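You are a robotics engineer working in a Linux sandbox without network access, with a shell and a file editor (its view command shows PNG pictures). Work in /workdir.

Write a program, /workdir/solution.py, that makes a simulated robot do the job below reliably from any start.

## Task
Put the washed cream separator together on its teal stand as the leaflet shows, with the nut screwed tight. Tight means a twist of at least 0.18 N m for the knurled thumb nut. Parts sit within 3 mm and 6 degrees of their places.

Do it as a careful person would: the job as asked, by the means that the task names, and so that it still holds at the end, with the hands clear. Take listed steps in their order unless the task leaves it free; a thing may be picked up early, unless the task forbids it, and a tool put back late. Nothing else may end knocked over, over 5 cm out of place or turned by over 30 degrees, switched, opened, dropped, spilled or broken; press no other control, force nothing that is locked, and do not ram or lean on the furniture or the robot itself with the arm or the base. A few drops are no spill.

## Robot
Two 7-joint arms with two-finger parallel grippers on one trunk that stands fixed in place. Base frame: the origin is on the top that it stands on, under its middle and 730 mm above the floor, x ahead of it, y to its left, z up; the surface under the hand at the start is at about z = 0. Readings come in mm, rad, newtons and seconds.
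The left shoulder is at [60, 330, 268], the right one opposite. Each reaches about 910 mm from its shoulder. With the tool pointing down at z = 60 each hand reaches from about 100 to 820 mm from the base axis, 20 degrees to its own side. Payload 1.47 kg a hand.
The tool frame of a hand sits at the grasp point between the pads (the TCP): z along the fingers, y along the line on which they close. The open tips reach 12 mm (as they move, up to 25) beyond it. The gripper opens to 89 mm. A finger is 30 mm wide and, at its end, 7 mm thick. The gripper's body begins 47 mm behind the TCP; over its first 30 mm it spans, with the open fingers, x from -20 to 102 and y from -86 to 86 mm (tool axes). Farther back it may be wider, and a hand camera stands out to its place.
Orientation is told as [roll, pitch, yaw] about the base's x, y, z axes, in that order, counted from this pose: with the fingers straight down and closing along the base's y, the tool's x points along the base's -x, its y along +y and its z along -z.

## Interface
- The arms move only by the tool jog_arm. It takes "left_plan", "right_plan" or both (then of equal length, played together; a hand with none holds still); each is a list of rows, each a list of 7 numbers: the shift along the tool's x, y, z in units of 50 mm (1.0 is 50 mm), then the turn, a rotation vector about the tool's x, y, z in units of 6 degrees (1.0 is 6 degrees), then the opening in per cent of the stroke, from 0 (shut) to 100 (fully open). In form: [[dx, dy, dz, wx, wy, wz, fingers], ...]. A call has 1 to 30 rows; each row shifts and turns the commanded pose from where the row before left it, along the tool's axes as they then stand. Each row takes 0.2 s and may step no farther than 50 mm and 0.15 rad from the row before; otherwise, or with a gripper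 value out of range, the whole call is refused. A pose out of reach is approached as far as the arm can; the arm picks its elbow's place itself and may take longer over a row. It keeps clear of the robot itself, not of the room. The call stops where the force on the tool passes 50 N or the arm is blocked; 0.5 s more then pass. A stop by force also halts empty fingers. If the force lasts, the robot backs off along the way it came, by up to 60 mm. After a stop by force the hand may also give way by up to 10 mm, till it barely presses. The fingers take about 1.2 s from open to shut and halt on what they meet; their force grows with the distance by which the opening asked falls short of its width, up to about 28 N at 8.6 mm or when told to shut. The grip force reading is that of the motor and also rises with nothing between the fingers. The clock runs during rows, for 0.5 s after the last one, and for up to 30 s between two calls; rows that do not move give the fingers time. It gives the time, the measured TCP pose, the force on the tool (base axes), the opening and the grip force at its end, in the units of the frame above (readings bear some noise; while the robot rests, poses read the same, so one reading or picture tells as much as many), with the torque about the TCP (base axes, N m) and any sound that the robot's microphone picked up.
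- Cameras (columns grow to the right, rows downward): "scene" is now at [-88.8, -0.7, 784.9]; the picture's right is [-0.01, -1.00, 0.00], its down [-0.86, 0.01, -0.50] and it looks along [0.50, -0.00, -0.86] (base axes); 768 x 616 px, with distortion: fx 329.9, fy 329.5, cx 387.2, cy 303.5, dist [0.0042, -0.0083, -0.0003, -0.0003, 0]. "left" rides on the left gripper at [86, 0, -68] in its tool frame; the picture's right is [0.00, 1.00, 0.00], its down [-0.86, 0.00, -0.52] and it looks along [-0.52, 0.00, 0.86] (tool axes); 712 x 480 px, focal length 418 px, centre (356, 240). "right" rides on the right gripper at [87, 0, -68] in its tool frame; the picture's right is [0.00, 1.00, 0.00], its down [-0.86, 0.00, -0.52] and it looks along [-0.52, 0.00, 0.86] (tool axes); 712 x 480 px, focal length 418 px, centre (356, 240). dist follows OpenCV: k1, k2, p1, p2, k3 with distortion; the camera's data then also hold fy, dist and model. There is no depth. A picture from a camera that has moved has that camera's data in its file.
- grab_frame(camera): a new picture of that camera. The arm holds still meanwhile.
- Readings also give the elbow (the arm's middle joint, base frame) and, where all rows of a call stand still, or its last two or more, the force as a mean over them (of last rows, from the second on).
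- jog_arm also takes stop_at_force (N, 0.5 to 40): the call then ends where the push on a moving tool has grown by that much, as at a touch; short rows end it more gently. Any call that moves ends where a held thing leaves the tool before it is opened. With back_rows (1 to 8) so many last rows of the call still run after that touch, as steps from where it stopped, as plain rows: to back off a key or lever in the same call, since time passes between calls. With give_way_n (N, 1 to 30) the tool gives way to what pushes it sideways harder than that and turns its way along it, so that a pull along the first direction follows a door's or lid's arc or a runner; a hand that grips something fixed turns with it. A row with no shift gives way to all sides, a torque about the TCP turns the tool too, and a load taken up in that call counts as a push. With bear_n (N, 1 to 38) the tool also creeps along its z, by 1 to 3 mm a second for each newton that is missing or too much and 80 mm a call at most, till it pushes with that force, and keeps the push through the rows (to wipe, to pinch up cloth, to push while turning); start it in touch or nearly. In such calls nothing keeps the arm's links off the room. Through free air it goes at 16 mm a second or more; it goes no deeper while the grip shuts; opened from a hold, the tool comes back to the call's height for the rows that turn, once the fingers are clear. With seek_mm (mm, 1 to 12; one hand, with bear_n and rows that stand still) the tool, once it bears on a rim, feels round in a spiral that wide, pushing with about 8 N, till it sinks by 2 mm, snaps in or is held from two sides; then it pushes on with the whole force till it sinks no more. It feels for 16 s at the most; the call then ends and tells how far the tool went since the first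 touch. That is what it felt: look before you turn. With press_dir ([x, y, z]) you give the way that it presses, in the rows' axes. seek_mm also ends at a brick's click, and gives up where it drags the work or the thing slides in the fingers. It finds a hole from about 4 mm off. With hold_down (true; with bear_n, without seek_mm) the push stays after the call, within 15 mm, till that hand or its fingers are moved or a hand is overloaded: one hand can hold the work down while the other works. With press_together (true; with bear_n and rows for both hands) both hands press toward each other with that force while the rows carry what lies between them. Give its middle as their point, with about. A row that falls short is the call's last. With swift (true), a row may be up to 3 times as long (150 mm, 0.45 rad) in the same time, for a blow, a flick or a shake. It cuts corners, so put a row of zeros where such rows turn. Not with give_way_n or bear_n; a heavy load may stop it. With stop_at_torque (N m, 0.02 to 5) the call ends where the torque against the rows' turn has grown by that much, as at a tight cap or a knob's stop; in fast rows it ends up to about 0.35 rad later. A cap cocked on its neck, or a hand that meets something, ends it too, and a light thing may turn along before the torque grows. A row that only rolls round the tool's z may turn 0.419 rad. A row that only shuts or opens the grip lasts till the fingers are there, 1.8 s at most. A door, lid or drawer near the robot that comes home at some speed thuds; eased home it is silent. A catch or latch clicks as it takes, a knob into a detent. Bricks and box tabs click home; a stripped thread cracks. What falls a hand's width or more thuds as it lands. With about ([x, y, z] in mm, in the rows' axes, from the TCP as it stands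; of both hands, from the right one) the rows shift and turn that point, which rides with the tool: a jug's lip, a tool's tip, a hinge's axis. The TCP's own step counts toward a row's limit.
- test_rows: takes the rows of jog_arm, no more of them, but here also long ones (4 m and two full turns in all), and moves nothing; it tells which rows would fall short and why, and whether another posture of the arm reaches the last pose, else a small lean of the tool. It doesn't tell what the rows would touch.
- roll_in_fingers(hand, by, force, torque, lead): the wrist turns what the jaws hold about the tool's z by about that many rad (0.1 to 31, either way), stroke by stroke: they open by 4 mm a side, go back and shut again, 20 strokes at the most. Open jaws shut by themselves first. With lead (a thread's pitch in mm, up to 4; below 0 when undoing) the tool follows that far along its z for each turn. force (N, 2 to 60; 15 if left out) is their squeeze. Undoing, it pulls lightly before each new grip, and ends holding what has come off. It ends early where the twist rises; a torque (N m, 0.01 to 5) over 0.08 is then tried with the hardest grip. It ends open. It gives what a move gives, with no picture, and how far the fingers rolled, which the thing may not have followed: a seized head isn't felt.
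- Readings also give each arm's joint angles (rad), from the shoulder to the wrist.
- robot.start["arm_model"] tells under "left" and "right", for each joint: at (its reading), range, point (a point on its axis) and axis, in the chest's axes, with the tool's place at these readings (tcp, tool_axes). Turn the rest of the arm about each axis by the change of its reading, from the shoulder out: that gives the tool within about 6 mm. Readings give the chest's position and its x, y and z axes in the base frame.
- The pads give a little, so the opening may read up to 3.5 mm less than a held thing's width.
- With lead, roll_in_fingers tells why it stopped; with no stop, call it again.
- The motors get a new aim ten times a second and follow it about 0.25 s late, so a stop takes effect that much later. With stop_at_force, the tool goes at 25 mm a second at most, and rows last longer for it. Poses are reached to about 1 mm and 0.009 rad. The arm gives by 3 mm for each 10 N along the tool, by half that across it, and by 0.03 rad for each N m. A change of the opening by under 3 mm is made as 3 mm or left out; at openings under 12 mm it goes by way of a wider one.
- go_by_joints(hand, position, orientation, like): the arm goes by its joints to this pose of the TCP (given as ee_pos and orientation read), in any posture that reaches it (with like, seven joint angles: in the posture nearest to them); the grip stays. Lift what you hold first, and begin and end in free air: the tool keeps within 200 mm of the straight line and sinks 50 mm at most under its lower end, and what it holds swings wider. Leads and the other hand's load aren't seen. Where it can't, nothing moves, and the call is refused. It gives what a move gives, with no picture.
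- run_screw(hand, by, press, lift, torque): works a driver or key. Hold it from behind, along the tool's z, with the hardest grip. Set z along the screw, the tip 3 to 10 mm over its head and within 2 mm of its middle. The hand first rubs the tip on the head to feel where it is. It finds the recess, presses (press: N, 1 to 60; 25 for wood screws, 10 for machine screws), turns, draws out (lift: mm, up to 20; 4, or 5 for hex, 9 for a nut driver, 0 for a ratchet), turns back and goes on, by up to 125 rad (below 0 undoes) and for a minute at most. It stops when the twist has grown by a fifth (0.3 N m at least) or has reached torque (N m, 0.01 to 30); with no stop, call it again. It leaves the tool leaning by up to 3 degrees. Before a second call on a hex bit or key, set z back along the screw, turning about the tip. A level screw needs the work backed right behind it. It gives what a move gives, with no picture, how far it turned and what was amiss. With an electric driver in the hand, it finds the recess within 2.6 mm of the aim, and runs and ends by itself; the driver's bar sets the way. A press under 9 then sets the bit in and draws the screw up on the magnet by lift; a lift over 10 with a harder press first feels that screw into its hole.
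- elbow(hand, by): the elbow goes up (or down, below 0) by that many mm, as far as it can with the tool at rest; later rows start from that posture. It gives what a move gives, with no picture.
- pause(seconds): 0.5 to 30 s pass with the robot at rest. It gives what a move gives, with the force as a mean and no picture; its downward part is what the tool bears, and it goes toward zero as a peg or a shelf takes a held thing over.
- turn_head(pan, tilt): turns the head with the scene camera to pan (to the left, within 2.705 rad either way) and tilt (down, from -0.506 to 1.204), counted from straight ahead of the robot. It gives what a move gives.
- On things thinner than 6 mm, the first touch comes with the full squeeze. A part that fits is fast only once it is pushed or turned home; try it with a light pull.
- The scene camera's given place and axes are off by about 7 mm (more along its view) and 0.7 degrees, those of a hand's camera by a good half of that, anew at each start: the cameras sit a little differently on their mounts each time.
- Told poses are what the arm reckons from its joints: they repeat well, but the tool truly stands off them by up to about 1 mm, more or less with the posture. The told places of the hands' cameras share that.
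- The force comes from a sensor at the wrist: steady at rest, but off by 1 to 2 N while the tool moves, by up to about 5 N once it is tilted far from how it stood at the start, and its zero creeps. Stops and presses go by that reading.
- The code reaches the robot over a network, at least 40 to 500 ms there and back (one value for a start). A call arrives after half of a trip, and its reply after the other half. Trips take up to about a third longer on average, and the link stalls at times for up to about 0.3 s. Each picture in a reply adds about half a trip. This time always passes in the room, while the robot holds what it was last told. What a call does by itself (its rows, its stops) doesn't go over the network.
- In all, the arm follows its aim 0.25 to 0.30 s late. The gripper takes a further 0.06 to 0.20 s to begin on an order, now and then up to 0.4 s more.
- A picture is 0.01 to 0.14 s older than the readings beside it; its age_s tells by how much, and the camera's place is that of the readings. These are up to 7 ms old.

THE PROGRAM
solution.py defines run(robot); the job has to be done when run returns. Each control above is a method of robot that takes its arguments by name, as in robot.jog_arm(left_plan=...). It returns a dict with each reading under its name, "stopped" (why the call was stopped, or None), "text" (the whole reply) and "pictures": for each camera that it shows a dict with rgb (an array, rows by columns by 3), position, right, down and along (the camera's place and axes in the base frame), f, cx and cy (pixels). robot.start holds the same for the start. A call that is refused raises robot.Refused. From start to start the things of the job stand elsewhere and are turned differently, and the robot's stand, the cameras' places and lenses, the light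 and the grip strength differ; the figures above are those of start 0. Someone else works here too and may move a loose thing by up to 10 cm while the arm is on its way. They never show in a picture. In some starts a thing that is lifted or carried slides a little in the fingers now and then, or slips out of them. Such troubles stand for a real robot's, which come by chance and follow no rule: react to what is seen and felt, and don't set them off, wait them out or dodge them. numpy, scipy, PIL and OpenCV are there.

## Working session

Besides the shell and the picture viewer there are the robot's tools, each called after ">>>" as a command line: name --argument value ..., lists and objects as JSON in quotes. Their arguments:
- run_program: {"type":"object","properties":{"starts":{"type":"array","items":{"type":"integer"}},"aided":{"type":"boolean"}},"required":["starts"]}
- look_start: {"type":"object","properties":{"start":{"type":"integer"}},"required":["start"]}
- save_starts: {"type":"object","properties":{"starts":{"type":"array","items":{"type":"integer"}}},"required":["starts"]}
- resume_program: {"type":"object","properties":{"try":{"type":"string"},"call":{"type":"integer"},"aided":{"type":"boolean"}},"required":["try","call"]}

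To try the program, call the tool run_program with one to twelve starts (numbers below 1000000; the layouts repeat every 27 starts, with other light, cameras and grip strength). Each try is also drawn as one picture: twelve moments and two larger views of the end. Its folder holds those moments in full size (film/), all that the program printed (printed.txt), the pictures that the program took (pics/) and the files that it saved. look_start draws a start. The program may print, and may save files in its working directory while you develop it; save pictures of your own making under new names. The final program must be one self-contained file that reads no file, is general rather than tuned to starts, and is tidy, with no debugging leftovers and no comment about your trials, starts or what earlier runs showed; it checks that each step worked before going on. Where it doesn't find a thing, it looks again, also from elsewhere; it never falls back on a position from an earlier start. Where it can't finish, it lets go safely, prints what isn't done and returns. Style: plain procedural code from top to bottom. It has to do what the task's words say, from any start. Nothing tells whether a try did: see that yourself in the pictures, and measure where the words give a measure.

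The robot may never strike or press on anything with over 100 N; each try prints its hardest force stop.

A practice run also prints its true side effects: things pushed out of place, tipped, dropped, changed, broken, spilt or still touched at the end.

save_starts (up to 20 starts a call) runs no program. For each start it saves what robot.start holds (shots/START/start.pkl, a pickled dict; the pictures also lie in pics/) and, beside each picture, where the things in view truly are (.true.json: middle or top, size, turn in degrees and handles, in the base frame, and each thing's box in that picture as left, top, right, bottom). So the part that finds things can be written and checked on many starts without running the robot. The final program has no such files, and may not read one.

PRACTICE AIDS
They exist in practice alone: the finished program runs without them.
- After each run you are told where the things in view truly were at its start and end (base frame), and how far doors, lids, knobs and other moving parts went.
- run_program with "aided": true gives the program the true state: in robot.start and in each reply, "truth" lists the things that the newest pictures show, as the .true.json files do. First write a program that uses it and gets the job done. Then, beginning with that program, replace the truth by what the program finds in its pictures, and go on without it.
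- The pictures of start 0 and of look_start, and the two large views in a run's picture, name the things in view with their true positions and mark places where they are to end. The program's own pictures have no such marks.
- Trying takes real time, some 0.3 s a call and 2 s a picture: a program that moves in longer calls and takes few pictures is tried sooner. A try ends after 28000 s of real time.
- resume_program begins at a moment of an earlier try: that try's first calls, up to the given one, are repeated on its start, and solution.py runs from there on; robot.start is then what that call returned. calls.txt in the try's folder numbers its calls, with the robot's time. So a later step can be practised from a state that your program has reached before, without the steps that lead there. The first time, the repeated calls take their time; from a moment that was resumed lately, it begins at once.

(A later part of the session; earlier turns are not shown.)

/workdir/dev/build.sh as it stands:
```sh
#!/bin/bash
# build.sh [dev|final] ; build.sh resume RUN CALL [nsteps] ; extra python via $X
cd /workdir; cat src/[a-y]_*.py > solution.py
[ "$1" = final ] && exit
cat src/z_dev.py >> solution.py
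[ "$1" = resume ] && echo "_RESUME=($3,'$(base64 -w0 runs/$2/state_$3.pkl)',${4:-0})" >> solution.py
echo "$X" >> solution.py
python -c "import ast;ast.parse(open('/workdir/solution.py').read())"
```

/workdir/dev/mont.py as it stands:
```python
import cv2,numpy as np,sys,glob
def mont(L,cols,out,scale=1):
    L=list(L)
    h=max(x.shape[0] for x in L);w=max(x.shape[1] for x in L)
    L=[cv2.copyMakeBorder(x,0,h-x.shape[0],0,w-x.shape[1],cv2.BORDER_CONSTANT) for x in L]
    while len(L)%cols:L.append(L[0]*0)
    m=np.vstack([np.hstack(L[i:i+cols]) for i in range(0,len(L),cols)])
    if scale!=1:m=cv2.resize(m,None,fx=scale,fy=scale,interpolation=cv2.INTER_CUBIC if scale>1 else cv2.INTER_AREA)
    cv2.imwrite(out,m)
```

```bash
cd /workdir && cat src/d_motion.py src/e_find.py; grep -n "SLACK\|TAPWAY" src/*.py | head
```

```text
# ---------------------------------------------------------------- moving

def command(name, **arguments):
    reply = getattr(state["robot"], name)(**arguments)
    state["readings"].update(reply)
    return reply


def tool_pose(hand):
    axes = Rotation.from_euler("xyz", state["readings"][hand + "_orientation"]).as_matrix() @ FINGERS_DOWN
    return np.array(state["readings"][hand + "_ee_pos"], float), axes


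def opening(hand):
    return state["readings"][hand + "_gripper_width"]


def shoulder(hand):
    return np.add(state["arms"][hand]["point"][0], state["readings"]["chest position"])


def easy_yaw(hand, point):
    """The yaw with which the wrist is in the middle of its range over a point."""
    return 180 + bearing(point - shoulder(hand))


def wrist_twist(hand, pose):
    return wrapped(bearing(-pose[1][:, 0]) - easy_yaw(hand, pose[0]))


def posture(hand, pose):
    """The joint angles that reach a pose with the elbow up, over the line from the shoulder to the wrist."""
    arm = state["arms"][hand]
    usual = np.array([np.radians(bearing(pose[0] - shoulder(hand))) * arm["axis"][0][2], 0, 0, 1.8, 0, 1.2, 0])

    def misses(joints):
        link = np.array(state["readings"]["chest position"], float), np.eye(3)
        for angle, axis, point in zip(np.degrees(joints - arm["at"]), np.array(arm["axis"]), arm["point"]):
            link = chained(link, (point - turn(angle * axis) @ point, turn(angle * axis)))
        shift, axes = chained(inverse(pose), chained(link, (np.array(arm["tcp"]), np.transpose(arm["tool_axes"]))))
        return np.r_[shift, 200 * Rotation.from_matrix(axes).as_rotvec(), 0.01 * (joints - usual), joints[2]]

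    low, high = np.transpose(arm["range"])
    return least_squares(misses, usual, bounds=(low + 0.05, high - 0.05), max_nfev=60).x.tolist()


def glide(hand, *poses, step=45, **options):
    """Moves the tool through the poses in straight lines. Tells whether it got there."""
    rows, start = [], state["aim"][hand]
    for before, after in zip((start, *poses), poses):
        shift, axes = chained(inverse(before), after)
        twist = Rotation.from_matrix(axes).as_rotvec(degrees=True)
        count = int(max(np.linalg.norm(shift) / step, np.linalg.norm(twist) / 8)) + 1
        rows += [np.r_[shift @ turn(twist * k / count) / count / 50, twist / count / 6,
                       state["fingers"][hand]].tolist() for k in range(count)]
    state["aim"][hand] = poses[-1]
    for first in range(0, len(rows), 30):
        reply = command("jog_arm", **{hand + "_plan": rows[first:first + 30]}, **options)
        if "row's line" in (reply["stopped"] or ""):
            line = unit(poses[-1][0] - start[0])
            state["aim"][hand] = start[0] + line * ((tool_pose(hand)[0] - start[0]) @ line), poses[-1][1]
            return False
        if reply["stopped"] or "out of reach" in reply["text"]:
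            state["aim"][hand] = tool_pose(hand)
            return not reply["stopped"] and np.linalg.norm(tool_pose(hand)[0] - poses[-1][0]) < 2
    return True


def feel(hand, pose, step=4, force=3):
    """Moves the tool gently till it touches something. Tells whether it got to the pose."""
    return glide(hand, pose, step=step, stop_at_force=force)


def set_fingers(hand, width):
    state["fingers"][hand] = min(width / 0.889, 100)
    if abs(opening(hand) - width) > 1:
        glide(hand, state["aim"][hand])


def raised(pose, by):
    return pose[0] + by * UP, pose[1]


def backed(pose, by):
    return pose[0] - by * pose[1][:, 2], pose[1]


def travel(hand, pose, height):
    """Takes the tool up to a height, across, and down to the pose."""
    if state["aim"][hand][0][2] < height - 1:
        glide(hand, raised(state["aim"][hand], height - state["aim"][hand][0][2]))
    here, above = state["aim"][hand], raised(pose, max(height - pose[0][2], 0))
    try:
        reply = command("go_by_joints", hand=hand, position=above[0].tolist(), like=posture(hand, above),
                        orientation=Rotation.from_matrix(above[1] @ FINGERS_DOWN).as_euler("xyz").tolist())
        state["aim"][hand] = tool_pose(hand) if reply["stopped"] else above
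    except state["robot"].Refused:
        middle = (here[0] + above[0]) / 2
        yaw = easy_yaw(hand, middle) + (wrist_twist(hand, here) + wrist_twist(hand, above)) / 2
        glide(hand, (middle, pointing_down(yaw)), above, step=30)
    if np.linalg.norm(state["aim"][hand][0] - pose[0]) > 0.1:
        glide(hand, above, pose)


def park(hand):
    spot = at_height(shoulder(hand), 380) + (380, 0, 0)
    travel(hand, (spot, pointing_down(180)), 380)


# ---------------------------------------------------------------- the stand

def stack_top():
    return BOARD + walls_of(state["stack"])[:, 1::2].max()


def over_stand(hand, rise, yaw=None):
    """A tool pose so far over the top of what is on the stand."""
    spot = at_height(state["stand"][0], stack_top() + rise)
    return spot, pointing_down(easy_yaw(hand, spot) if yaw is None else yaw)


def spot_stand():
    """Finds the stand roughly with the scene camera, turning the head if need be."""
    for pan in (0.0, 0.4, -0.4):
        command("turn_head", pan=pan, tilt=1.0)
        found = sightings([look("scene")], state["stack"], BOARD, (450, 0), 480, step=4)
        if found and found[0][0] > 0.3:
            state["stand"] = found[0][1]
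            return
    raise LookupError("the stand was not found")


def calibrate(hand):
    """Looks at the stand from all round, to learn where it is and how the camera sits on the hand."""
    views, places = [], []
    for twist, rise in ((0, 150), (-135, 60), (-45, 90), (45, 60), (135, 90), (90, 170), (-90, 170)):
        yaw = easy_yaw(hand, state["stand"][0]) + twist
        travel(hand, over_stand(hand, rise, yaw), stack_top() + 55)
        view = watch_stand(hand)
        if places and apart(state["stand"][0], places[-1]) > 25:
            return calibrate(hand)
        views.append(view)
        places.append(state["stand"][0])
    rows, sides = [], []
    for view, place in zip(views, places):
        eye, axes = camera_pose(view)
        ray = unit(place + 90 * UP - eye)
        across = np.eye(3) - np.outer(ray, ray)
        rows.append(np.c_[across[:, :2], -across @ axes[:, :2]])
        sides.append(across[:, :2] @ place[:2])
    solved = np.linalg.lstsq(np.vstack(rows), np.concatenate(sides), rcond=None)[0]
    state["mount"][hand][:2] += solved[2:]
    state["stand"] = refined(views, state["stack"], (at_height(solved, BOARD), state["stand"][1]),
                             (3, 3, 0, 0, 0, 0), (3, 3, 3, 0.4, 0.4, 0.4), widths=(8, 6, 4, 3, 2, 2))


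def update_stand(view, reach, slack, among=()):
    """Tells whether a view shows the stand within reach of its known place, and notes a change beyond the slack."""
    shifts = grid(1 if reach < 20 else 2, reach, reach, 0)
    score, pose = best_match([view], state["stack"], [state["stand"]], shifts, among)
    pose = refined([view], state["stack"], pose, LEVEL, among=among)
    seen = max(score, likeness(view, state["stack"], pose, among=among)[0]) > 0.3
    if seen and apart(pose[0], state["stand"][0]) > slack:
        state["stand"] = pose
    return seen


def watch_stand(hand, slack=0):
    """Takes a picture that shows the stand, looking for it anew if it is no longer there."""
    for _ in range(3):
        view = look(hand)
        if update_stand(view, 44, slack):
            return view
        park(hand)
        spot_stand()
        travel(hand, over_stand(hand, 130), stack_top() + 130)
    raise LookupError("the stand was lost from sight")


def read_switch(hand):
    """Learns how the stand is turned, from its switch."""
    poses = [(state["stand"][0], turn(angle * UP)) for angle in range(0, 360, 2)]
    for twist in (90, 0, 160, -90, -160):
        spot, axes = over_stand(hand, 60, easy_yaw(hand, state["stand"][0]) + twist)
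        travel(hand, (spot + 90 * axes[:, 0], axes), stack_top() + 55)
        view = look(hand)
        facing = [pose for pose in poses if placed(inverse(pose), camera_pose(view)[0])[1] < -110]
        score, pose = best_match([view], SWITCH, facing)
        if score > 0.3:
            state["stand"] = refined([view], SWITCH, pose, (0, 0, 0, 0, 0, 3))
            return
    raise LookupError("the stand's switch was not found")


# ---------------------------------------------------------------- finding parts

def model_of(name):
    return [(name, 0)] + ([(POINTERS[name][0], 0)] if name in POINTERS else [])


def waiting_model(name):
    return model_of(name) + [("holder", 0)] * (name == "tap")


def with_bearing(view, name, pose):
    """The pose of a part, turned about the vertical till its spout or handle is where the view shows it."""
    if name in POINTERS:
        body, pointer = model_of(name)
        for angles in (np.arange(-180, 180, 3), np.arange(-6, 6.1, 0.5)):
            poses = [(pose[0], turn(angle * UP) @ pose[1]) for angle in angles]
            score, turned = best_match([view], [pointer], poses, among=[body])
            pose = turned if score > 0.15 else pose
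    return pose


def fitted(view, name, pose):
    """The likeness and the pose of a waiting part near a sighting."""
    model = waiting_model(name)
    if name == "tap":
        leanings = [(pose[0], turn(angle * UP) @ turn((0, 3.5, 0))) for angle in range(0, 360, 8)]
        pose = best_match([view], model, leanings, grid(1.3, 4, 4, 0))[1]
        pose = refined([view], model[:2], pose, (1, 1, 0, 0.5, 0.5, 4), among=model[2:])
    else:
        pose = with_bearing(view, name, refined([view], model[:1], pose, LEVEL, widths=(3, 2, 2)))
    return likeness(view, model, pose)[0], pose


def identify(views, middle, reach, step):
    """The parts that wait around a middle, as (name, pose). Where several would fit, the most alike is taken."""
    waiting, found, parts = [name for name, _ in state["steps"]], [], []
    for name in set(waiting):
        body = [piece for piece in waiting_model(name) if piece[0] in PROFILES]
        for rest in {PARTS[name]["rest"], BOARD}:
            for _, pose in sightings(views, body, rest, middle, reach, step)[:waiting.count(name) + 3]:
                showing = [view for view in views if pixels_of(view, placed(pose, rims(body)))[1].mean() > 0.6]
                fits = sorted((fitted(view, name, pose) for view in showing), key=lambda fit: -fit[0])
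                if fits and fits[0][0] > 0.47 and apart(pose[0], state["stand"][0]) > 60 + radius_of(body):
                    found.append((np.mean([score for score, _ in fits[:2]]), name, fits[0][1]))
    state["scores"] = []
    for score, name, pose in sorted(found, key=lambda entry: -entry[0]):
        alone = all(apart(pose[0], place[0]) > radius_of(model_of(name)) + radius_of(model_of(other)) - 8
                    for other, place in parts)
        if score > 0.33 and alone and name in waiting:
            waiting.remove(name)
            parts.append((name, pose))
            state["scores"].append(score)
    return parts


def lookout(hand, direction):
    """Takes a picture straight down on the board beside the stand."""
    target = state["stand"][0] + 290 * toward(direction)
    outward = bearing(target - shoulder(hand))
    spot = shoulder(hand) + np.clip(apart(target, shoulder(hand)), 280, 660) * toward(outward)
    travel(hand, (at_height(spot, 340), leaning(outward, -24) @ pointing_down(outward + 180)), stack_top() + 55)
    set_fingers(hand, 89)
    return look(hand)


def close_look(hand, name, guess):
    """Measures a part from just over it. Gives None if it is not there."""
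    spot, axes = backed(choose_grip(hand, name, guess), 75)
    if hand == "left":
        spot = at_height(guess[0], spot[2] + 25) + 35 * axes[:, 0]
    travel(hand, (spot, axes), stack_top() + 45)
    set_fingers(hand, 89)
    return dict(identify([look(hand)], guess[0], 0, 1.2)).get(name)


def locate(hand, name):
    """The pose of the next such part, with the hand over it."""
    for directions in ((), *LOOKOUTS[hand]):
        if directions:
            state["seen"] = identify([lookout(hand, way) for way in directions], state["stand"][0], 600, 2.5)
        while name in (names := [other for other, _ in state["seen"]]):
            pose = close_look(hand, name, state["seen"].pop(names.index(name))[1])
            if pose:
                return pose
    raise LookupError(f"the {name} was not found")


# ---------------------------------------------------------------- choosing a grip

def posts(model, pose):
    """Upright cylinders that enclose a model, each as the middle of its top and its radius."""
    found = []
    for shape, foot in model:
        if shape in PROFILES:
            radius, height = np.max(PROFILES[shape], 0)
            found.append((placed(pose, (foot + height) * UP), radius))
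        for middle, halves, _ in BOXES.get(shape, []):
            found += [(placed(pose, middle + np.array([share * halves[0], 0, foot + halves[2] + 3])), halves[1] + 4)
                      for share in (-0.8, 0, 0.8)]
    return found


def clearance(points):
    """The least gap between these points and the stand or the waiting parts."""
    around = posts(state["stack"], state["stand"])
    around += [post for name, pose in state["seen"] for post in posts(model_of(name), pose)]
    return min(np.maximum(apart(points.T, top) - radius, points[:, 2] - top[2]).min() for top, radius in around)


def hand_points(width):
    """Points on the underside of the hand, in the tool's frame."""
    tip, pad = finger_reach(width), width / 2
    return np.array([*product((-15, 0, 15), (-pad - 12, pad + 12), (tip, tip - 20)),
                     *product((-15, 15), (-pad - 36, pad + 36), (tip - 40,)),
                     *product(np.linspace(-20, 102, 9), np.linspace(-86, 86, 12), (-47,))])


def grip_pose(hand, name, pose, side, flipped):
    """The tool pose that grips a part with the fingers closing along a bearing, in the part's own axes."""
    part = PARTS[name]
    contact = placed(pose, part["out"] * toward(0 if name == "tap" else side) + part["high"] * UP)
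    axes = pose[1] @ leaning(side, 3 * (name == "tank")) @ pointing_down(side + (-90 if flipped else 90))
    if not part["out"]:
        stretch = np.clip((apart(contact, shoulder(hand)) - 660) / 4.4, 0, 36)
        axes = axes @ turn((0, stretch, 0))
    return backed((contact, axes), finger_reach(part["width"]) - 7)


def seat_pose(name, height):
    stand = state["stand"]
    return stand[0] + height * UP, stand[1] @ turn(POINTERS[name][1] * UP) if name in POINTERS else np.eye(3)


def choose_grip(hand, name, pose):
    """The grip that is clear of the neighbours and easy for the arm, both here and on the stand."""
    def merit(tool):
        on_stand = chained(seat_pose(name, 0), chained(inverse(pose), tool))
        twist, later, reach = abs(wrist_twist(hand, tool)), abs(wrist_twist(hand, on_stand)), apart(tool[0], shoulder(hand))
        room = min(clearance(placed(tool, hand_points(PARTS[name]["wide"]))), 12)
        strain = max(twist, later, 155) - 155 + max(225 - reach, 0) + twist * (0.3 if reach > 680 else 0.01)
        return room - strain - 0.005 * later

    sides = (90,) if name == "tap" else range(90, 271, 15) if name in POINTERS else range(0, 360, 10)
    flips = (False,) if name == "seal" or not PARTS[name]["out"] else (False, True)
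    return max((grip_pose(hand, name, pose, side, flipped) for side in sides for flipped in flips), key=merit)
src/f_steps.py:121:    update_stand(view, 8, SLACK[hand])
src/f_steps.py:141:        for shift in TAPWAY:
src/f_steps.py:216:        update_stand(view, 5, SLACK[hand], among=[(name, height)])
```

```bash
cd /workdir && grep -n "update_stand" dev/src_bak1/*.py; tail -5 src/a_head.py; cat dev/insp.py; python dev/insp.py 036 | head -40; grep -h "^s " runs/036_start12/log.txt | cut -c1-110 | awk 'NR>14' | head -60
```

```text
dev/src_bak1/e_find.py:50:def update_stand(view, reach):
dev/src_bak1/e_find.py:65:        if update_stand(view, 44):
dev/src_bak1/f_steps.py:59:    update_stand(view, 8)
dev/src_bak1/z_dev.py:45:_wrap('update_stand','s',lambda a,r:(r,state['stand'],likeness(a[0],state['stack'],state['stand'])[0]))
    "tap": dict(hand="left", rest=BOARD, out=12, high=89, width=10, wide=26),
}
# The bearings from the stand in which each hand looks for parts, round after round.
LOOKOUTS = {"right": [(-55, -25, 15), (-70, -40, -10, 30, 70), (-55, -25, 15)],
            "left": [(75, 115, 150), (40, 95, 135, 175), (75, 115, 150)]}
import sys,glob,collections,numpy as np
S=collections.defaultdict(list)
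for d in sorted(sum([glob.glob(f'/workdir/runs/{x}*') for x in sys.argv[1].split(',')],[])):
    for l in open(d+'/log.txt'):
        w=l.split()
        if w[0]=='#':name=' '.join(w[2:w.index('clock')-1])
        if w[0]=='*' and w[2]=='inspect' and '<' in l:
            q=l.split('<')[1].replace('>','').replace('t','').replace('y','').split();S[name].append([float(x) for x in q[:6]])
np.set_printoptions(suppress=True,precision=2,linewidth=200)
for k,a in S.items():a=np.array(a);print(f'{k:14}{len(a):3} xy<={np.hypot(a[:,0],a[:,1]).max():.1f} z {a[:,2].min()}..{a[:,2].max()} mean {a[:,2].mean():.1f} tilt<={a[:,3].max()} yaw<={abs(a[:,4]).max()} score>={a[:,5].min()}')
seal           10 xy<=2.2 z -1.8..2.1 mean 0.3 tilt<=1.5 yaw<=0.0 score>=0.77
distributor    10 xy<=2.1 z -2.7..0.0 mean -1.7 tilt<=2.2 yaw<=0.0 score>=0.61
disc           80 xy<=2.3 z -2.5..3.8 mean 0.7 tilt<=1.6 yaw<=0.0 score>=0.59
parting disc   10 xy<=1.9 z -2.3..1.6 mean -0.5 tilt<=0.8 yaw<=0.0 score>=0.64
hood           10 xy<=1.3 z -0.9..0.2 mean -0.3 tilt<=0.9 yaw<=0.0 score>=0.68
nut            10 xy<=2.6 z -2.1..-0.1 mean -1.4 tilt<=0.8 yaw<=0.0 score>=0.56
skim pan       10 xy<=1.0 z -0.9..0.1 mean -0.4 tilt<=0.3 yaw<=1.2 score>=0.44
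cream pan      10 xy<=1.6 z -1.3..0.3 mean -0.2 tilt<=0.5 yaw<=0.9 score>=0.42
float chamber  10 xy<=1.0 z -0.7..0.2 mean -0.2 tilt<=0.3 yaw<=0.0 score>=0.68
float          10 xy<=2.8 z -1.7..0.1 mean -0.9 tilt<=1.6 yaw<=0.0 score>=0.66
tank           10 xy<=2.2 z -0.9..-0.0 mean -0.4 tilt<=0.2 yaw<=0.0 score>=0.55
tap             2 xy<=2.2 z -0.0..1.1 mean 0.6 tilt<=0.9 yaw<=1.5 score>=0.56
s 207 update_stand True <451.0 -91.1 12.0 t0.0 y0.0> 0.50
s 226 update_stand True <451.5 -91.4 12.0 t0.0 y0.0> 0.56
s 245 update_stand True <451.6 -91.6 12.0 t0.0 y0.0> 0.57
s 264 update_stand True <451.5 -91.1 12.0 t0.0 y0.0> 0.59
s 283 update_stand True <451.4 -91.4 12.0 t0.0 y0.0> 0.63
s 301 update_stand True <446.9 -91.0 12.0 t0.0 y0.0> 0.68
s 303 update_stand True <456.9 -87.9 12.0 t0.0 y0.0> 0.70
s 305 update_stand True <449.0 -87.1 12.0 t0.0 y0.0> 0.62
s 307 update_stand True <447.7 -94.7 12.0 t0.0 y0.0> 0.62
s 309 update_stand True <455.1 -95.8 12.0 t0.0 y0.0> 0.65
s 311 update_stand True <451.4 -96.9 12.0 t0.0 y0.0> 0.64
s 313 update_stand True <452.7 -86.1 12.0 t0.0 y0.0> 0.70
s 335 update_stand True <452.7 -91.6 12.0 t0.0 y134.7> 0.45
s 355 update_stand True <451.6 -90.9 12.0 t0.0 y134.7> 0.43
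s 374 update_stand True <451.5 -91.9 12.0 t0.0 y134.7> 0.34
s 393 update_stand True <452.6 -92.3 12.0 t0.0 y134.7> 0.48
s 412 update_stand True <452.6 -92.6 12.0 t0.0 y134.7> 0.37
s 431 update_stand True <451.3 -92.6 12.0 t0.0 y134.7> 0.53
```

```bash
cd /workdir && cat >> src/a_head.py <<'EOF'
# How far the stand must seem to have moved, in one picture of each hand, for that to be believed.
SLACK = {"right": 0, "left": 2}
TAPWAY = (-2.2, 1.3)
EOF
X='
def assemble():
    global TAPWAY
    h,n,z="left","tap",209
    install(h,n,z);p=inspect(h,n,z)
    for TAPWAY in[(-2.2,1.3)]*3+[(-2.5,2.2)]*3:
        reseat(h,n,z,p);p=inspect(h,n,z)
    command("pause",seconds=30);inspect(h,n,z)
' dev/build.sh resume 036_start12 420; python -m pyflakes solution.py 2>&1 | head; cat dev/last.sh; cat dev/sum.py
```

```text
python3.13: No module named pyflakes
#!/bin/bash
# usage: last.sh [n]  -> logs of the newest n run folders
cd /workdir; for d in $(ls -dt runs/* | head -${1:-1} | sort); do echo $d; cat $d/log.txt | cut -c1-${2:-170}; done
# compact per-step summary of the newest runs: sum.py n [filter]
import sys,glob,os,re
a=sys.argv[1] if len(sys.argv)>1 else '1'
D=sorted(glob.glob('/workdir/runs/*'))[-int(a):] if a.isdigit() and a[0]!='0' and int(a)<30 else sorted(sum([glob.glob(f'/workdir/runs/{x}*') for x in a.split(',')],[]))
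flt=sys.argv[2] if len(sys.argv)>2 else ''
for d in D:
    out=[''];print('>>',os.path.basename(d))
    for l in open(d+'/log.txt'):
        k,n,r=l.rstrip().split(' ',2)
        if k=='#':out.append(f"{n} {r.split(' clock')[0] if 'END' not in r else r}:")
        elif k=='!':out[-1]+=f' !{n}['+re.sub(r' w .*?\]','',r)[:110]+']'
        elif k=='t':out[-1]+=' t'+r.split()[3]
        elif k=='=':tr=r.split(' stand')[0]
        elif k=='v':out[-1]+=' v'+(r.split(':')[1][:4] if r.count(':')==1 else str(r.count(':')))
        elif k=='s' and 'False' in r:out[-1]+=' !nostand'
        elif k=='*':
            w=r.split()
            if w[0]=='measure_hold':out[-1]+=' h'+' '.join(w[1:5]+w[6:])
            elif w[0]=='inspect':out[-1]+=' I'+' '.join(w[1:]).replace('None','!None')+(' T'+tr.split(' ',1)[-1].replace(', ',',') if 'tr' in dir() else '')
            elif 'None' in r:out[-1]+=f' !{w[0]}'
            elif w[0] in('calibrate','read_switch'):out[-1]+=' '+r
        elif k=='x':out[-1]+=' '+r
    for o in out:
        if o and re.search(flt,o):print(' ',o[:int(os.environ.get('W',420))])
```

>>> resume_program --try "036_start12" --call 420 --aided true

```text
start 12: the program ran to its end; ended at 1170 s after 115 calls; force stops 0; side effects: none; picture: runs/038_start12/film.png
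truly, at the start (base frame, mm): separator stand middle [452.0, -91.0, 96.0], turned 135.0 degrees; rubber bowl seal middle [664.0, -93.0, 28.0], turned 135.0 degrees; milk distributor middle [726.0, -155.0, 35.0], turned 135.0 degrees; cone disc middle [787.0, -218.0, 36.0], turned 135.0 degrees; cone disc middle [849.0, -281.0, 36.0], turned 135.0 degrees; cone disc middle [589.0, -166.0, 36.0], turned 135.0 degrees; cone disc middle [651.0, -229.0, 36.0], turned 135.0 degrees; cone disc middle [713.0, -292.0, 36.0], turned 135.0 degrees; cone disc middle [514.0, -240.0, 36.0], turned 135.0 degrees; cone disc middle [576.0, -303.0, 36.0], turned 135.0 degrees; cone disc middle [638.0, -365.0, 36.0], turned 135.0 degrees; brass parting disc middle [700.0, -428.0, 44.0], turned 135.0 degrees; bowl hood middle [774.0, -354.0, 45.0], turned 135.0 degrees; skim milk pan middle [283.0, 2.0, 41.0], turned -45.0 degrees; cream pan middle [399.0, 98.0, 30.0], turned -25.0 degrees; float chamber middle [285.0, 292.0, 32.0], turned 135.0 degrees
truly, at the end (base frame, mm): separator stand middle [452.0, -91.0, 96.0], turned 135.0 degrees; skim milk pan middle [481.0, -99.0, 125.0], turned -14.0 degrees; cream pan middle [439.0, -64.0, 166.0], turned 115.0 degrees; float chamber middle [452.0, -91.0, 198.0], turned 133.0 degrees; milk tank middle [451.0, -90.0, 253.0], turned 128.0 degrees; tank stopper middle [441.0, -79.0, 268.0], turned 135.0 degrees; separator leaflet middle [369.0, -503.0, 133.0], turned 145.0 degrees; separator board middle [484.0, -59.0, 24.0], turned 135.0 degrees
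```

```bash
cd /workdir && cut -c1-170 runs/038_start12/log.txt | head -150
```

```text
m 421 go_b <409.0 255.5 338.1 t3.4 y-134.6> w 88.80 0.00 F [0.4, -0.9, -1.1]
m 422 jog_ <409.2 255.2 220.5 t3.4 y-134.7> w 88.80 0.00 F [0.5, -0.5, -0.7]
= 423 stopper [372, 217, 58] z[10, 107] t5 y-135 stand [452, -91, 96] z[12, 179] t0 y135
v 423 identify tap:0.68@383,227,12
* 423 close_look <382.9 227.2 12.0 t3.7 y-136.0>
m 424 jog_ <409.0 255.4 220.3 t3.4 y-134.7> w 25.50 0.10 F [0.4, -0.8, -1.0]
m 425 jog_ <366.1 211.1 177.2 t3.8 y-135.8> w 25.50 0.10 F [0.4, -0.8, -0.9]
m 426 jog_ <369.3 213.7 117.8 t3.7 y-135.8> w 25.50 0.00 F [0.6, -0.8, -0.9]
m 427 jog_ <369.4 213.7 118.0 t3.7 y-135.8> w 10.00 28.30 F [1.0, -0.6, -0.7]
* 427 take_hold <12.2 -0.0 107.1 t0.1 y0.2>
m 428 jog_ <367.9 213.0 149.5 t3.7 y-135.7> w 10.00 28.00 F [0.7, -0.5, -1.4]
m 429 jog_ <368.5 213.0 425.2 t3.7 y-135.9> w 10.00 28.30 F [0.3, -0.7, -1.3]
m 430 go_b <442.8 -83.6 424.9 t0.1 y134.9> w 10.00 28.10 F [0.5, -0.8, -1.2]
m 431 jog_ <443.4 -82.9 363.9 t0.1 y135.1> w 10.00 27.70 F [0.4, -0.7, -1.6]
= 432 stopper [443, -83, 304] z[257, 352] t1 y135 stand [452, -91, 96] z[12, 179] t0 y135
* 432 measure_hold <15.8 1.4 106.5 t2.3 y0.2> 0.70
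s 432 update_stand True <452.2 -91.4 12.0 t0.0 y134.7> 0.25
m 433 jog_ <443.4 -83.4 359.4 t2.1 y135.0> w 10.00 27.80 F [0.5, -0.8, -1.0]
* 433 bring_over <443.6 -83.8 328.0 t2.3 y134.9>
m 434 jog_ <444.0 -83.5 331.3 t2.1 y135.1> w 10.00 27.80 F [0.5, -0.7, -1.1]
m 435 jog_ <444.7 -84.5 331.2 t2.1 y135.1> w 10.00 27.90 F [0.1, -0.2, -1.1]
m 436 jog_ <442.7 -82.8 332.0 t1.9 y135.1> w 10.00 28.30 F [0.5, -1.0, -0.9]
t 437 jog_ <442.6 -82.3 328.6 t2.0 y135.0> w 10.00 27.30 F [0.1, -1.2, -0.5] stopped in row 6 (left hand): TOUCH
m 438 jog_ <442.6 -82.4 328.4 t2.0 y135.0> w 18.80 0.10 F [0.4, -0.8, -1.0]
m 439 jog_ <442.7 -82.2 353.2 t2.0 y135.0> w 18.80 0.00 F [0.2, -0.7, -1.2]
m 440 go_b <429.3 -130.3 347.3 t0.1 y59.8> w 18.80 0.10 F [0.4, -0.7, -1.1]
m 441 jog_ <429.4 -130.1 347.0 t0.1 y59.8> w 88.80 0.10 F [0.3, -0.8, -1.1]
= 442 stopper [439, -78, 267] z[218, 316] t7 y135 stand [452, -91, 96] z[12, 179] t0 y135
* 442 inspect <0.2 0.7 0.0 t6.6 y4.8> 0.70
m 443 jog_ <429.4 -130.1 346.9 t0.1 y59.8> w 25.50 0.10 F [0.2, -0.9, -1.1]
m 444 go_b <428.3 -71.0 385.3 t6.6 y139.7> w 25.50 0.00 F [0.2, -0.8, -0.8]
m 445 jog_ <428.5 -71.1 385.2 t6.5 y139.6> w 25.50 0.00 F [0.3, -0.9, -0.9]
m 446 jog_ <433.8 -75.3 325.8 t6.5 y139.6> w 25.50 0.10 F [0.3, -0.8, -0.7]
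m 447 jog_ <433.8 -75.4 326.3 t6.6 y139.6> w 10.00 27.70 F [0.5, -0.9, 0.0]
* 447 take_hold <11.9 0.0 107.4 t0.1 y0.1>
m 448 jog_ <443.8 -82.9 330.8 t0.1 y134.7> w 10.00 28.40 F [0.2, -0.8, -1.5]
m 449 jog_ <443.7 -83.1 331.2 t0.2 y134.7> w 10.00 27.50 F [0.2, -0.8, -1.2]
m 450 jog_ <444.6 -84.0 330.3 t0.2 y134.7> w 10.00 28.10 F [0.3, -1.0, -1.2]
m 451 jog_ <442.9 -82.0 331.1 t0.2 y134.7> w 10.00 28.40 F [0.5, -1.1, -1.2]
t 452 jog_ <442.5 -81.8 327.6 t0.2 y134.7> w 10.00 27.90 F [0.2, -1.1, -0.5] stopped in row 7 (left hand): TOUCH
m 453 jog_ <442.4 -81.9 327.5 t0.2 y134.7> w 18.80 0.10 F [0.1, -0.9, -1.0]
m 454 jog_ <442.3 -81.9 351.8 t0.2 y134.7> w 18.80 0.10 F [0.1, -1.0, -1.1]
! 454 reseat
m 455 go_b <430.2 -130.4 347.0 t0.1 y59.7> w 18.80 0.10 F [0.6, -0.7, -1.2]
m 456 jog_ <429.5 -130.4 346.8 t0.1 y59.8> w 88.80 0.10 F [0.1, -1.0, -1.0]
= 457 stopper [439, -78, 267] z[218, 316] t7 y135 stand [452, -91, 96] z[12, 179] t0 y135
* 457 inspect <-0.4 0.8 0.0 t6.9 y4.1> 0.70
m 458 jog_ <429.5 -130.3 346.7 t0.1 y59.8> w 26.50 0.10 F [0.0, -0.9, -1.2]
m 459 go_b <429.0 -69.4 385.4 t7.0 y138.9> w 26.50 0.00 F [0.3, -1.2, -1.1]
m 460 jog_ <429.1 -69.7 385.0 t6.9 y138.7> w 26.50 0.00 F [0.2, -1.0, -1.3]
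m 461 jog_ <434.1 -75.3 325.8 t6.9 y138.7> w 26.50 0.00 F [0.3, -1.1, -0.8]
m 462 jog_ <434.1 -75.3 326.1 t7.0 y138.7> w 10.00 27.30 F [0.4, -1.1, -0.3]
* 462 take_hold <11.6 0.0 107.3 t0.2 y-0.1>
m 463 jog_ <443.8 -82.9 330.5 t0.2 y134.5> w 10.00 27.70 F [0.1, -0.9, -1.2]
m 464 jog_ <443.6 -82.9 330.8 t0.3 y134.5> w 10.00 27.70 F [0.3, -1.0, -1.0]
m 465 jog_ <444.6 -84.2 330.7 t0.2 y134.5> w 10.00 28.30 F [-0.2, -0.2, -0.9]
m 466 jog_ <442.6 -82.0 330.9 t0.3 y134.5> w 10.00 27.60 F [0.5, -1.2, -1.3]
t 467 jog_ <442.6 -82.0 327.9 t0.3 y134.5> w 10.00 27.30 F [0.3, -1.0, -0.5] stopped in row 6 (left hand): TOUCH
m 468 jog_ <442.6 -82.0 327.8 t0.3 y134.5> w 18.80 0.10 F [0.3, -1.0, -1.0]
m 469 jog_ <442.5 -82.0 352.8 t0.3 y134.5> w 18.80 0.00 F [0.3, -0.9, -1.2]
! 469 reseat
m 470 go_b <429.5 -130.6 347.2 t0.1 y59.6> w 18.80 0.00 F [0.4, -0.9, -1.0]
m 471 jog_ <429.5 -130.4 346.9 t0.1 y59.7> w 88.80 0.10 F [0.2, -1.0, -1.2]
= 472 stopper [441, -80, 268] z[220, 315] t1 y135 stand [452, -91, 96] z[12, 179] t0 y135
* 472 inspect <1.0 0.2 0.0 t2.0 y3.3> 0.66
m 473 jog_ <429.5 -130.4 346.8 t0.1 y59.7> w 26.00 0.10 F [0.2, -0.8, -1.1]
m 474 go_b <439.7 -78.3 387.3 t2.0 y138.2> w 26.00 0.00 F [0.1, -1.2, -1.3]
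m 475 jog_ <439.7 -78.3 387.0 t2.0 y138.1> w 26.00 0.00 F [0.3, -1.1, -1.1]
m 476 jog_ <440.1 -79.6 327.0 t1.9 y138.1> w 26.00 0.10 F [0.4, -1.3, -1.2]
m 477 jog_ <440.2 -79.6 327.5 t2.0 y138.1> w 10.00 27.90 F [0.5, -1.1, -0.6]
* 477 take_hold <12.3 0.0 107.0 t0.2 y0.0>
m 478 jog_ <443.7 -83.2 330.9 t0.2 y135.0> w 10.00 27.50 F [0.0, -0.9, -1.7]
m 479 jog_ <444.0 -82.9 329.9 t0.2 y135.0> w 10.00 28.30 F [0.2, -1.0, -1.5]
m 480 jog_ <445.6 -84.4 330.3 t0.2 y135.0> w 10.00 28.10 F [0.0, -1.2, -1.3]
m 481 jog_ <443.4 -82.2 330.4 t0.2 y135.0> w 10.00 28.10 F [0.3, -1.3, -1.5]
t 482 jog_ <442.9 -81.8 327.8 t0.2 y135.0> w 10.00 28.10 F [0.0, -0.9, -0.7] stopped in row 6 (left hand): TOUCH
m 483 jog_ <443.0 -81.8 327.7 t0.2 y135.0> w 18.80 0.10 F [0.1, -1.1, -1.3]
m 484 jog_ <442.9 -81.5 352.5 t0.2 y135.0> w 18.80 0.10 F [-0.1, -1.0, -1.3]
! 484 reseat
m 485 go_b <429.6 -129.8 346.6 t0.2 y59.4> w 18.80 0.00 F [-0.1, -1.3, -1.5]
m 486 jog_ <429.8 -129.9 346.7 t0.1 y59.6> w 88.80 0.00 F [0.0, -1.1, -1.4]
= 487 stopper [439, -78, 267] z[218, 316] t6 y136 stand [452, -91, 96] z[12, 179] t0 y135
* 487 inspect <-0.2 0.2 0.0 t6.8 y4.9> 0.68
m 488 jog_ <429.8 -129.9 346.6 t0.1 y59.6> w 25.50 0.00 F [0.1, -1.2, -1.4]
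m 489 go_b <429.1 -70.2 384.6 t6.7 y139.7> w 25.50 0.00 F [0.5, -1.4, -1.5]
m 490 jog_ <428.8 -70.3 384.9 t6.8 y139.6> w 25.50 0.10 F [0.4, -1.1, -1.6]
m 491 jog_ <433.8 -75.0 326.0 t6.8 y139.6> w 25.50 0.10 F [0.3, -1.3, -1.2]
m 492 jog_ <433.8 -75.0 326.3 t6.8 y139.6> w 10.00 27.50 F [0.3, -1.3, -0.6]
* 492 take_hold <12.1 0.0 107.5 t0.1 y-0.1>
m 493 jog_ <444.2 -82.5 331.3 t0.3 y134.8> w 10.00 27.90 F [0.4, -1.3, -1.7]
m 494 jog_ <444.0 -82.5 331.3 t0.3 y134.8> w 10.00 27.90 F [0.1, -1.3, -1.5]
m 495 jog_ <445.6 -83.9 330.5 t0.3 y134.8> w 10.00 28.20 F [-0.2, -0.9, -1.9]
m 496 jog_ <442.6 -80.9 331.2 t0.4 y134.8> w 10.00 28.20 F [0.5, -1.6, -1.6]
t 497 jog_ <442.6 -80.8 327.8 t0.3 y134.8> w 10.00 27.90 F [0.3, -1.2, -0.7] stopped in row 7 (left hand): TOUCH
m 498 jog_ <442.6 -80.8 327.7 t0.3 y134.8> w 18.80 0.00 F [0.3, -1.3, -1.2]
m 499 jog_ <442.9 -80.6 351.9 t0.3 y134.8> w 18.80 0.00 F [0.3, -1.2, -1.6]
! 499 reseat
m 500 go_b <429.7 -130.5 347.3 t0.1 y59.7> w 18.80 0.10 F [0.2, -1.1, -1.2]
m 501 jog_ <429.7 -130.3 347.2 t0.1 y59.7> w 88.80 0.00 F [0.2, -1.1, -1.4]
= 502 stopper [442, -80, 268] z[221, 315] t1 y135 stand [452, -91, 96] z[12, 179] t0 y135
* 502 inspect <1.3 -0.3 0.0 t0.8 y5.2> 0.65
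m 503 jog_ <429.7 -130.4 347.1 t0.1 y59.7> w 26.00 0.10 F [0.2, -1.2, -1.3]
m 504 go_b <441.2 -80.6 387.9 t0.8 y139.9> w 26.00 0.10 F [0.2, -1.3, -1.6]
m 505 jog_ <441.2 -80.9 387.7 t0.8 y139.8> w 26.00 0.00 F [0.2, -1.4, -1.5]
m 506 jog_ <441.2 -81.5 327.7 t0.8 y139.8> w 26.00 0.00 F [0.3, -1.1, -1.1]
m 507 jog_ <441.3 -81.5 327.9 t0.8 y139.8> w 10.00 27.70 F [0.3, -1.6, -1.0]
* 507 take_hold <11.9 -0.0 107.1 t0.1 y-0.1>
m 508 jog_ <444.4 -82.9 330.7 t0.1 y134.6> w 10.00 28.50 F [0.2, -1.2, -1.5]
m 509 jog_ <443.9 -83.1 330.9 t0.1 y134.6> w 10.00 27.90 F [0.2, -1.3, -1.5]
m 510 jog_ <445.8 -85.1 330.2 t0.0 y134.6> w 10.00 27.50 F [0.0, -1.0, -1.6]
m 511 jog_ <442.8 -81.8 331.0 t0.2 y134.6> w 10.00 28.60 F [0.6, -1.5, -1.4]
t 512 jog_ <442.4 -81.8 328.0 t0.1 y134.6> w 10.00 27.80 F [0.7, -1.3, -0.8] stopped in row 6 (left hand): TOUCH
m 513 jog_ <442.4 -81.8 327.9 t0.1 y134.6> w 18.80 0.00 F [0.4, -1.2, -1.4]
m 514 jog_ <442.7 -81.7 352.6 t0.1 y134.6> w 18.80 0.00 F [0.5, -1.3, -1.4]
! 514 reseat
m 515 go_b <429.8 -130.6 346.1 t0.2 y59.8> w 18.80 0.10 F [0.4, -1.3, -1.3]
m 516 jog_ <429.8 -130.5 346.4 t0.2 y59.8> w 88.80 0.10 F [0.4, -1.3, -1.3]
= 517 stopper [442, -80, 268] z[221, 315] t0 y134 stand [452, -91, 96] z[12, 179] t0 y135
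* 517 inspect <1.0 0.1 0.0 t1.1 y1.7> 0.67
m 518 jog_ <429.8 -130.5 346.6 t0.1 y59.8> w 26.00 0.10 F [0.2, -1.5, -1.4]
m 519 go_b <441.7 -79.3 387.1 t1.1 y136.5> w 26.00 0.10 F [0.3, -1.5, -1.4]
m 520 jog_ <441.6 -79.3 387.4 t1.1 y136.4> w 26.00 0.00 F [0.2, -1.4, -1.4]
m 521 jog_ <441.8 -80.5 327.4 t1.1 y136.4> w 26.00 0.10 F [0.4, -1.5, -1.5]
m 522 jog_ <441.8 -80.5 327.6 t1.1 y136.4> w 10.00 27.90 F [0.2, -1.6, -1.3]
* 522 take_hold <12.0 0.0 106.9 t0.0 y0.0>
m 523 jog_ <443.6 -82.7 330.2 t0.1 y134.9> w 10.00 27.70 F [0.0, -1.6, -1.5]
m 524 jog_ <443.6 -82.5 330.4 t0.1 y134.9> w 10.00 28.10 F [0.2, -1.6, -1.5]
m 525 jog_ <445.5 -84.6 329.6 t0.1 y134.9> w 10.00 27.90 F [0.0, -1.5, -1.3]
m 526 jog_ <442.8 -81.6 330.4 t0.2 y134.9> w 10.00 27.90 F [0.6, -1.7, -1.4]
t 527 jog_ <442.7 -81.8 328.0 t0.2 y134.9> w 10.00 29.00 F [0.2, -1.9, -0.9] stopped in row 4 (left hand): TOUCH
m 528 jog_ <442.7 -81.8 327.9 t0.1 y134.9> w 18.80 0.00 F [0.0, -1.8, -1.1]
m 529 jog_ <442.3 -81.5 352.5 t0.1 y134.9> w 18.80 0.00 F [0.1, -1.3, -1.5]
! 529 reseat
m 530 go_b <429.3 -130.3 346.0 t0.1 y59.8> w 18.80 0.00 F [0.4, -1.3, -1.7]
m 531 jog_ <429.2 -130.2 346.4 t0.0 y59.9> w 88.80 0.00 F [0.2, -1.6, -1.4]
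= 532 stopper [441, -79, 268] z[220, 315] t2 y135 stand [452, -91, 96] z[12, 179] t0 y135
* 532 inspect <0.8 -0.0 0.0 t2.7 y4.6> 0.67
m 533 paus <439.3 -330.5 380.0 t0.2 y179.9> w 88.50 0.10 F [0.4, 0.4, 0.2]
m 534 go_b <429.2 -130.2 346.4 t0.0 y59.9> w 88.80 0.10 F [0.2, -1.4, -1.2]
= 535 stopper [441, -79, 268] z[220, 315] t2 y135 stand [452, -91, 96] z[12, 179] t0 y135
* 535 inspect <0.9 -0.0 0.0 t2.6 y4.9> 0.68
# 535 END left 1 clock 1169.70 wall 628 cpu 6
```

```bash
cd /workdir && cat dev/v.py; ls runs/038_start12 runs/038_start12/pics | head -40
```

```text
import numpy as np,cv2,json,glob,pickle,os,sys
sys.path.insert(0,'/workdir/dev')
from mont import mont
MARKS={};HUES={}
for f in sorted(glob.glob('/workdir/src/[a-y]_*.py')):exec(compile(open(f).read(),f,'exec'))
c=pickle.load(open('/workdir/dev/cal005.pkl','rb'))
state['mount']={'scene':np.zeros(6),'left':np.r_[c[:3],np.degrees(c[3:6]/100)],'right':np.r_[c[8:11],np.degrees(c[11:14]/100)]}
st0=pickle.load(open('/workdir/shots/0/start.pkl','rb'))
def cam_in_tool(st,h):
    p=st['pictures'][h];T=(np.array(st[h+'_ee_pos']),Rotation.from_euler('xyz',st[h+'_orientation']).as_matrix()@FINGERS_DOWN)
    return chained(inverse(T),(np.array(p['position']),Rotation.from_matrix([p['right'],p['down'],p['along']]).as_matrix().T))
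def loadv(path,w=88.8,st=st0):
    path=path.replace('.png','');p=json.load(open(path+'.json'));p['rgb']=cv2.imread(path+'.png')[...,::-1]
    h=path.split('_')[-1];v=make_view('scene',p);v['camera']=h;v['raw']=p['rgb'];v['path']=path
    if h!='scene':v['tool']=chained(v['pose'],inverse(cam_in_tool(st,h)));v=without_fingers(v,v["tool"],w)
    return v
def draw(v,model,pose,size=400,marks=True,among=(),pad=1.25):
    P,T=outline(model,placed(inverse(pose),camera_pose(v)[0]),4,among);X=placed(pose,P);uv=project(v,X[pixels_of(v,X)[1]])
    if not len(uv):return np.zeros((size,size,3),np.uint8)
    c=(uv.real.max()+uv.real.min())/2+1j*(uv.imag.max()+uv.imag.min())/2;s=size/max(np.ptp(uv.real),np.ptp(uv.imag),20)/pad
    im=cv2.warpAffine(np.ascontiguousarray(v['raw'][...,::-1]),np.array([[-s,0,size/2+s*c.real],[0,-s,size/2+s*c.imag]]),(size,size),flags=cv2.INTER_CUBIC)
    for u in (c-uv)*s+size/2*(1+1j):cv2.circle(im,(int(u.real*16),int(u.imag*16)),14,(255,0,255),-1,cv2.LINE_AA,4)
    return im
def P3(x,y,z,yaw=0):return np.array([x,y,z],float),turn(yaw*UP)
def ortho(v,pose,o,u,w,ru,rw,s=5):
    a=np.arange(ru[0],ru[1],1/s);b=np.arange(rw[1],rw[0],-1/s)
    X=placed(pose,np.array(o)+a[None,:,None]*np.array(u)+b[:,None,None]*np.array(w));uv=project(v,X)
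    im=cv2.remap(np.ascontiguousarray(v['raw'][...,::-1]),np.float32(uv.real),np.float32(uv.imag),cv2.INTER_CUBIC)
    for x in range(int(np.ceil(ru[0]/10))*10,ru[1],10):cv2.line(im,(int((x-ru[0])*s),0),(int((x-ru[0])*s),8),(255,0,255));cv2.putText(im,str(x),(int((x-ru[0])*s)-8,20),0,.4,(255,0,255))
    for y in range(int(np.ceil(rw[0]/10))*10,rw[1],10):cv2.line(im,(0,int((rw[1]-y)*s)),(8,int((rw[1]-y)*s)),(255,0,255));cv2.putText(im,str(y),(10,int((rw[1]-y)*s)+4),0,.4,(255,0,255))
    return im
def fitprofile(model,items,spread=(3,3,0,0,0,0),widths=(5,4,3,2,2,2),prior=2,among=(),kinds=None):
    # items: list of [views,pose]
    kinds=kinds or [k for k,_ in model];P0={k:np.array(PROFILES[k],float) for k in kinds}
    for w in widths:
        A=[];b=[];seg=[];n=0
        for k in kinds:
            pr=np.array(PROFILES[k],float)+[0,dict(model)[k]];seg+=[(n+i,pr[i],pr[i+1]) for i in range(len(pr)-1)];n+=len(pr)
        for it in items:
            it[1]=refined(it[0],model,it[1],spread,widths=(w,),among=among)
            for v in it[0]:
                p=refined([v],model,it[1],(.1,.1,0,0,0,0),widths=(w,),among=among) if w<3 else it[1]
                X,N,U=paired_edges(v,model,p,w,0,among)
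                if not len(X):continue
                q=np.c_[np.hypot(X[:,0],X[:,1]),X[:,2]];f=lambda X:((project(v,placed(p,X))-U)*N.conj()).real
                r=f(X);dr=(f(X+.01*unit(X*[1,1,0]))-r)*100;dh=(f(X+.01*UP)-r)*100
                T=np.array([np.clip((q-a)@(c-a)/((c-a)@(c-a)),0,1) for _,a,c in seg]);D=np.array([np.linalg.norm(a+t[:,None]*(c-a)-q,axis=1) for (_,a,c),t in zip(seg,T)])
                j=D.argmin(0);e=np.arange(len(j));t=T[j,e];i0=np.array([s[0] for s in seg])[j];J=np.zeros((len(j),n,2))
                for i,ww in((i0,1-t),(i0+1,t)):J[e,i,0]=dr*ww;J[e,i,1]=dh*ww
                ok=D.min(0)<.05;A.append(J.reshape(len(j),-1)[ok]);b.append(r[ok])
        A=np.vstack(A);b=np.concatenate(b);x=np.concatenate([(np.array(PROFILES[k])-P0[k]).ravel() for k in kinds]);d=0*x
        for _ in range(15):
            W=1/(1+((b+A@d)*5/w)**2);d=-np.linalg.solve(A.T@(A*W[:,None])+prior*np.eye(len(x)),A.T@(W*b)+prior*x)
        d=d.reshape(-1,2);n=0
        for k in kinds:PROFILES[k]=np.maximum(np.array(PROFILES[k])+d[n:n+len(P0[k])],[0,-9]);n+=len(P0[k])
    u=abs(A).reshape(len(A),-1,2).sum(2)>0;n=0
    for k in kinds:
        print(k,' '.join(f'({r:.1f},{h:.1f}|{W[u[:,n+i]].mean() if u[:,n+i].any() else 0:.1f})' for i,(r,h) in enumerate(PROFILES[k])));n+=len(P0[k])
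def runviews(run,by=None,cam=None,name=None):
    d='/workdir/runs/'+run;P=pickle.load(open(d+'/pics.pkl','rb'));F=sorted(f for f in glob.glob(d+'/pics/*.png') if not os.path.basename(f).startswith('000_'))
    s=int(run.split('start')[1]);sp=f'/workdir/shots/{s}/start.pkl'
    out=[]
    for p,f in zip(P,F[-len(P):]):
        if (by and p['by'] not in by) or (cam and p['cam']!=cam) or (name and p['name'] not in name):continue
        q=json.load(open(f.replace('.png','.json')));q['rgb']=cv2.imread(f)[...,::-1]
        v=make_view(p['cam'],q);v['raw']=q['rgb'];v['path']=f;v['info']=p;state['mount']=p['mount']
        if p['cam']!='scene':v['tool']=p['tool'];v=without_fingers(v,p['tool'],p['w'])
        out.append(v)
    return out
def use(v):
    p=v['info'];state.update(mount={k:m.copy() for k,m in p['mount'].items()},stand=p['stand'],stack=p['stack'],steps=STEPS[len(p['stack'])-3:],seen=[])
def tru(v,key):return [t for t in v['info']['truth'] if key in t['name']]
def fitboxes(kinds,score,steps=(1,.5,.25),fixed=()):
    best=score()
    for st in steps:
        for _ in range(6):
            ch=False
            for k in kinds:
                for i in range(len(BOXES[k])):
                    for ax in range(3):
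                        for side in(-1,1):
                            if (k,ax,side) in fixed:continue
                            for d in(-st,st):
                                old=BOXES[k][i];m,h=np.array(old[0],float),np.array(old[1],float);m[ax]+=d/2;h[ax]+=side*d/2
                                if h[ax]<.3:continue
                                BOXES[k][i]=(m,h,old[2]);s=score()
                                if s>best+1e-4:best=s;ch=True;break
                                BOXES[k][i]=old
            if not ch:break
    print(round(best,3),{k:[(np.round(m,1).tolist(),np.round(h,1).tolist(),p) for m,h,p in BOXES[k]] for k in kinds})
def logline(run,n,key):return [l for l in open(f'/workdir/runs/{run}/log.txt') if l.split()[1]==str(n) and key in l]
def crop(v,X,px=60,size=240,pts=()):
    c=project(v,X);s=size/px
    im=cv2.warpAffine(np.ascontiguousarray(v['raw'][...,::-1]),np.array([[s,0,size/2-s*c.real],[0,s,size/2-s*c.imag]]),(size,size),flags=cv2.INTER_CUBIC)
    for P,col in pts:
        for u in (project(v,P)-c)*s+size/2*(1+1j):
            if abs(u)<2000:cv2.circle(im,(int(u.real*16),int(u.imag*16)),14,col,-1,cv2.LINE_AA,4)
    return im
def outl(v,M,p,among=(),sp=2):return placed(p,outline(M,placed(inverse(p),camera_pose(v)[0]),sp,among)[0])
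def sheet(ims,n):
    ims=list(ims)+[ims[0]*0]*(-len(ims)%n);cv2.imwrite('/workdir/dev/o.png',np.vstack([np.hstack(ims[i:i+n]) for i in range(0,len(ims),n)]))
def logpose(run,n,key):
    L=logline(run,n,key)[0]
    if '<' not in L:return None
    w=L.split('<')[1].split('>')[0].split();return P3(float(w[0]),float(w[1]),float(w[2]),float(w[4][1:]))
R36=[f'036_start{s}' for s in(3,4,5,6,7,8,10,11,12,13)]
def usehand(v):
    use(v);T=v['tool'];h=v['camera'];state['readings']={h+'_gripper_width':v['info']['w'],h+'_ee_pos':T[0],h+'_orientation':Rotation.from_matrix(T[1]@FINGERS_DOWN).as_euler('xyz')}
np.set_printoptions(suppress=True,precision=1,linewidth=200)
runs/038_start12:
calls.txt
film
film.png
log.txt
pics
pics.pkl
printed.txt
solution.py

runs/038_start12/pics:
471_left.json
471_left.png
474_left.json
474_left.png
483_left.json
483_left.png
493_left.json
493_left.png
509_left.json
509_left.png
524_left.json
524_left.png
540_left.json
540_left.png
555_left.json
555_left.png
571_left.json
571_left.png
586_left.json
586_left.png
590_left.json
590_left.png
```

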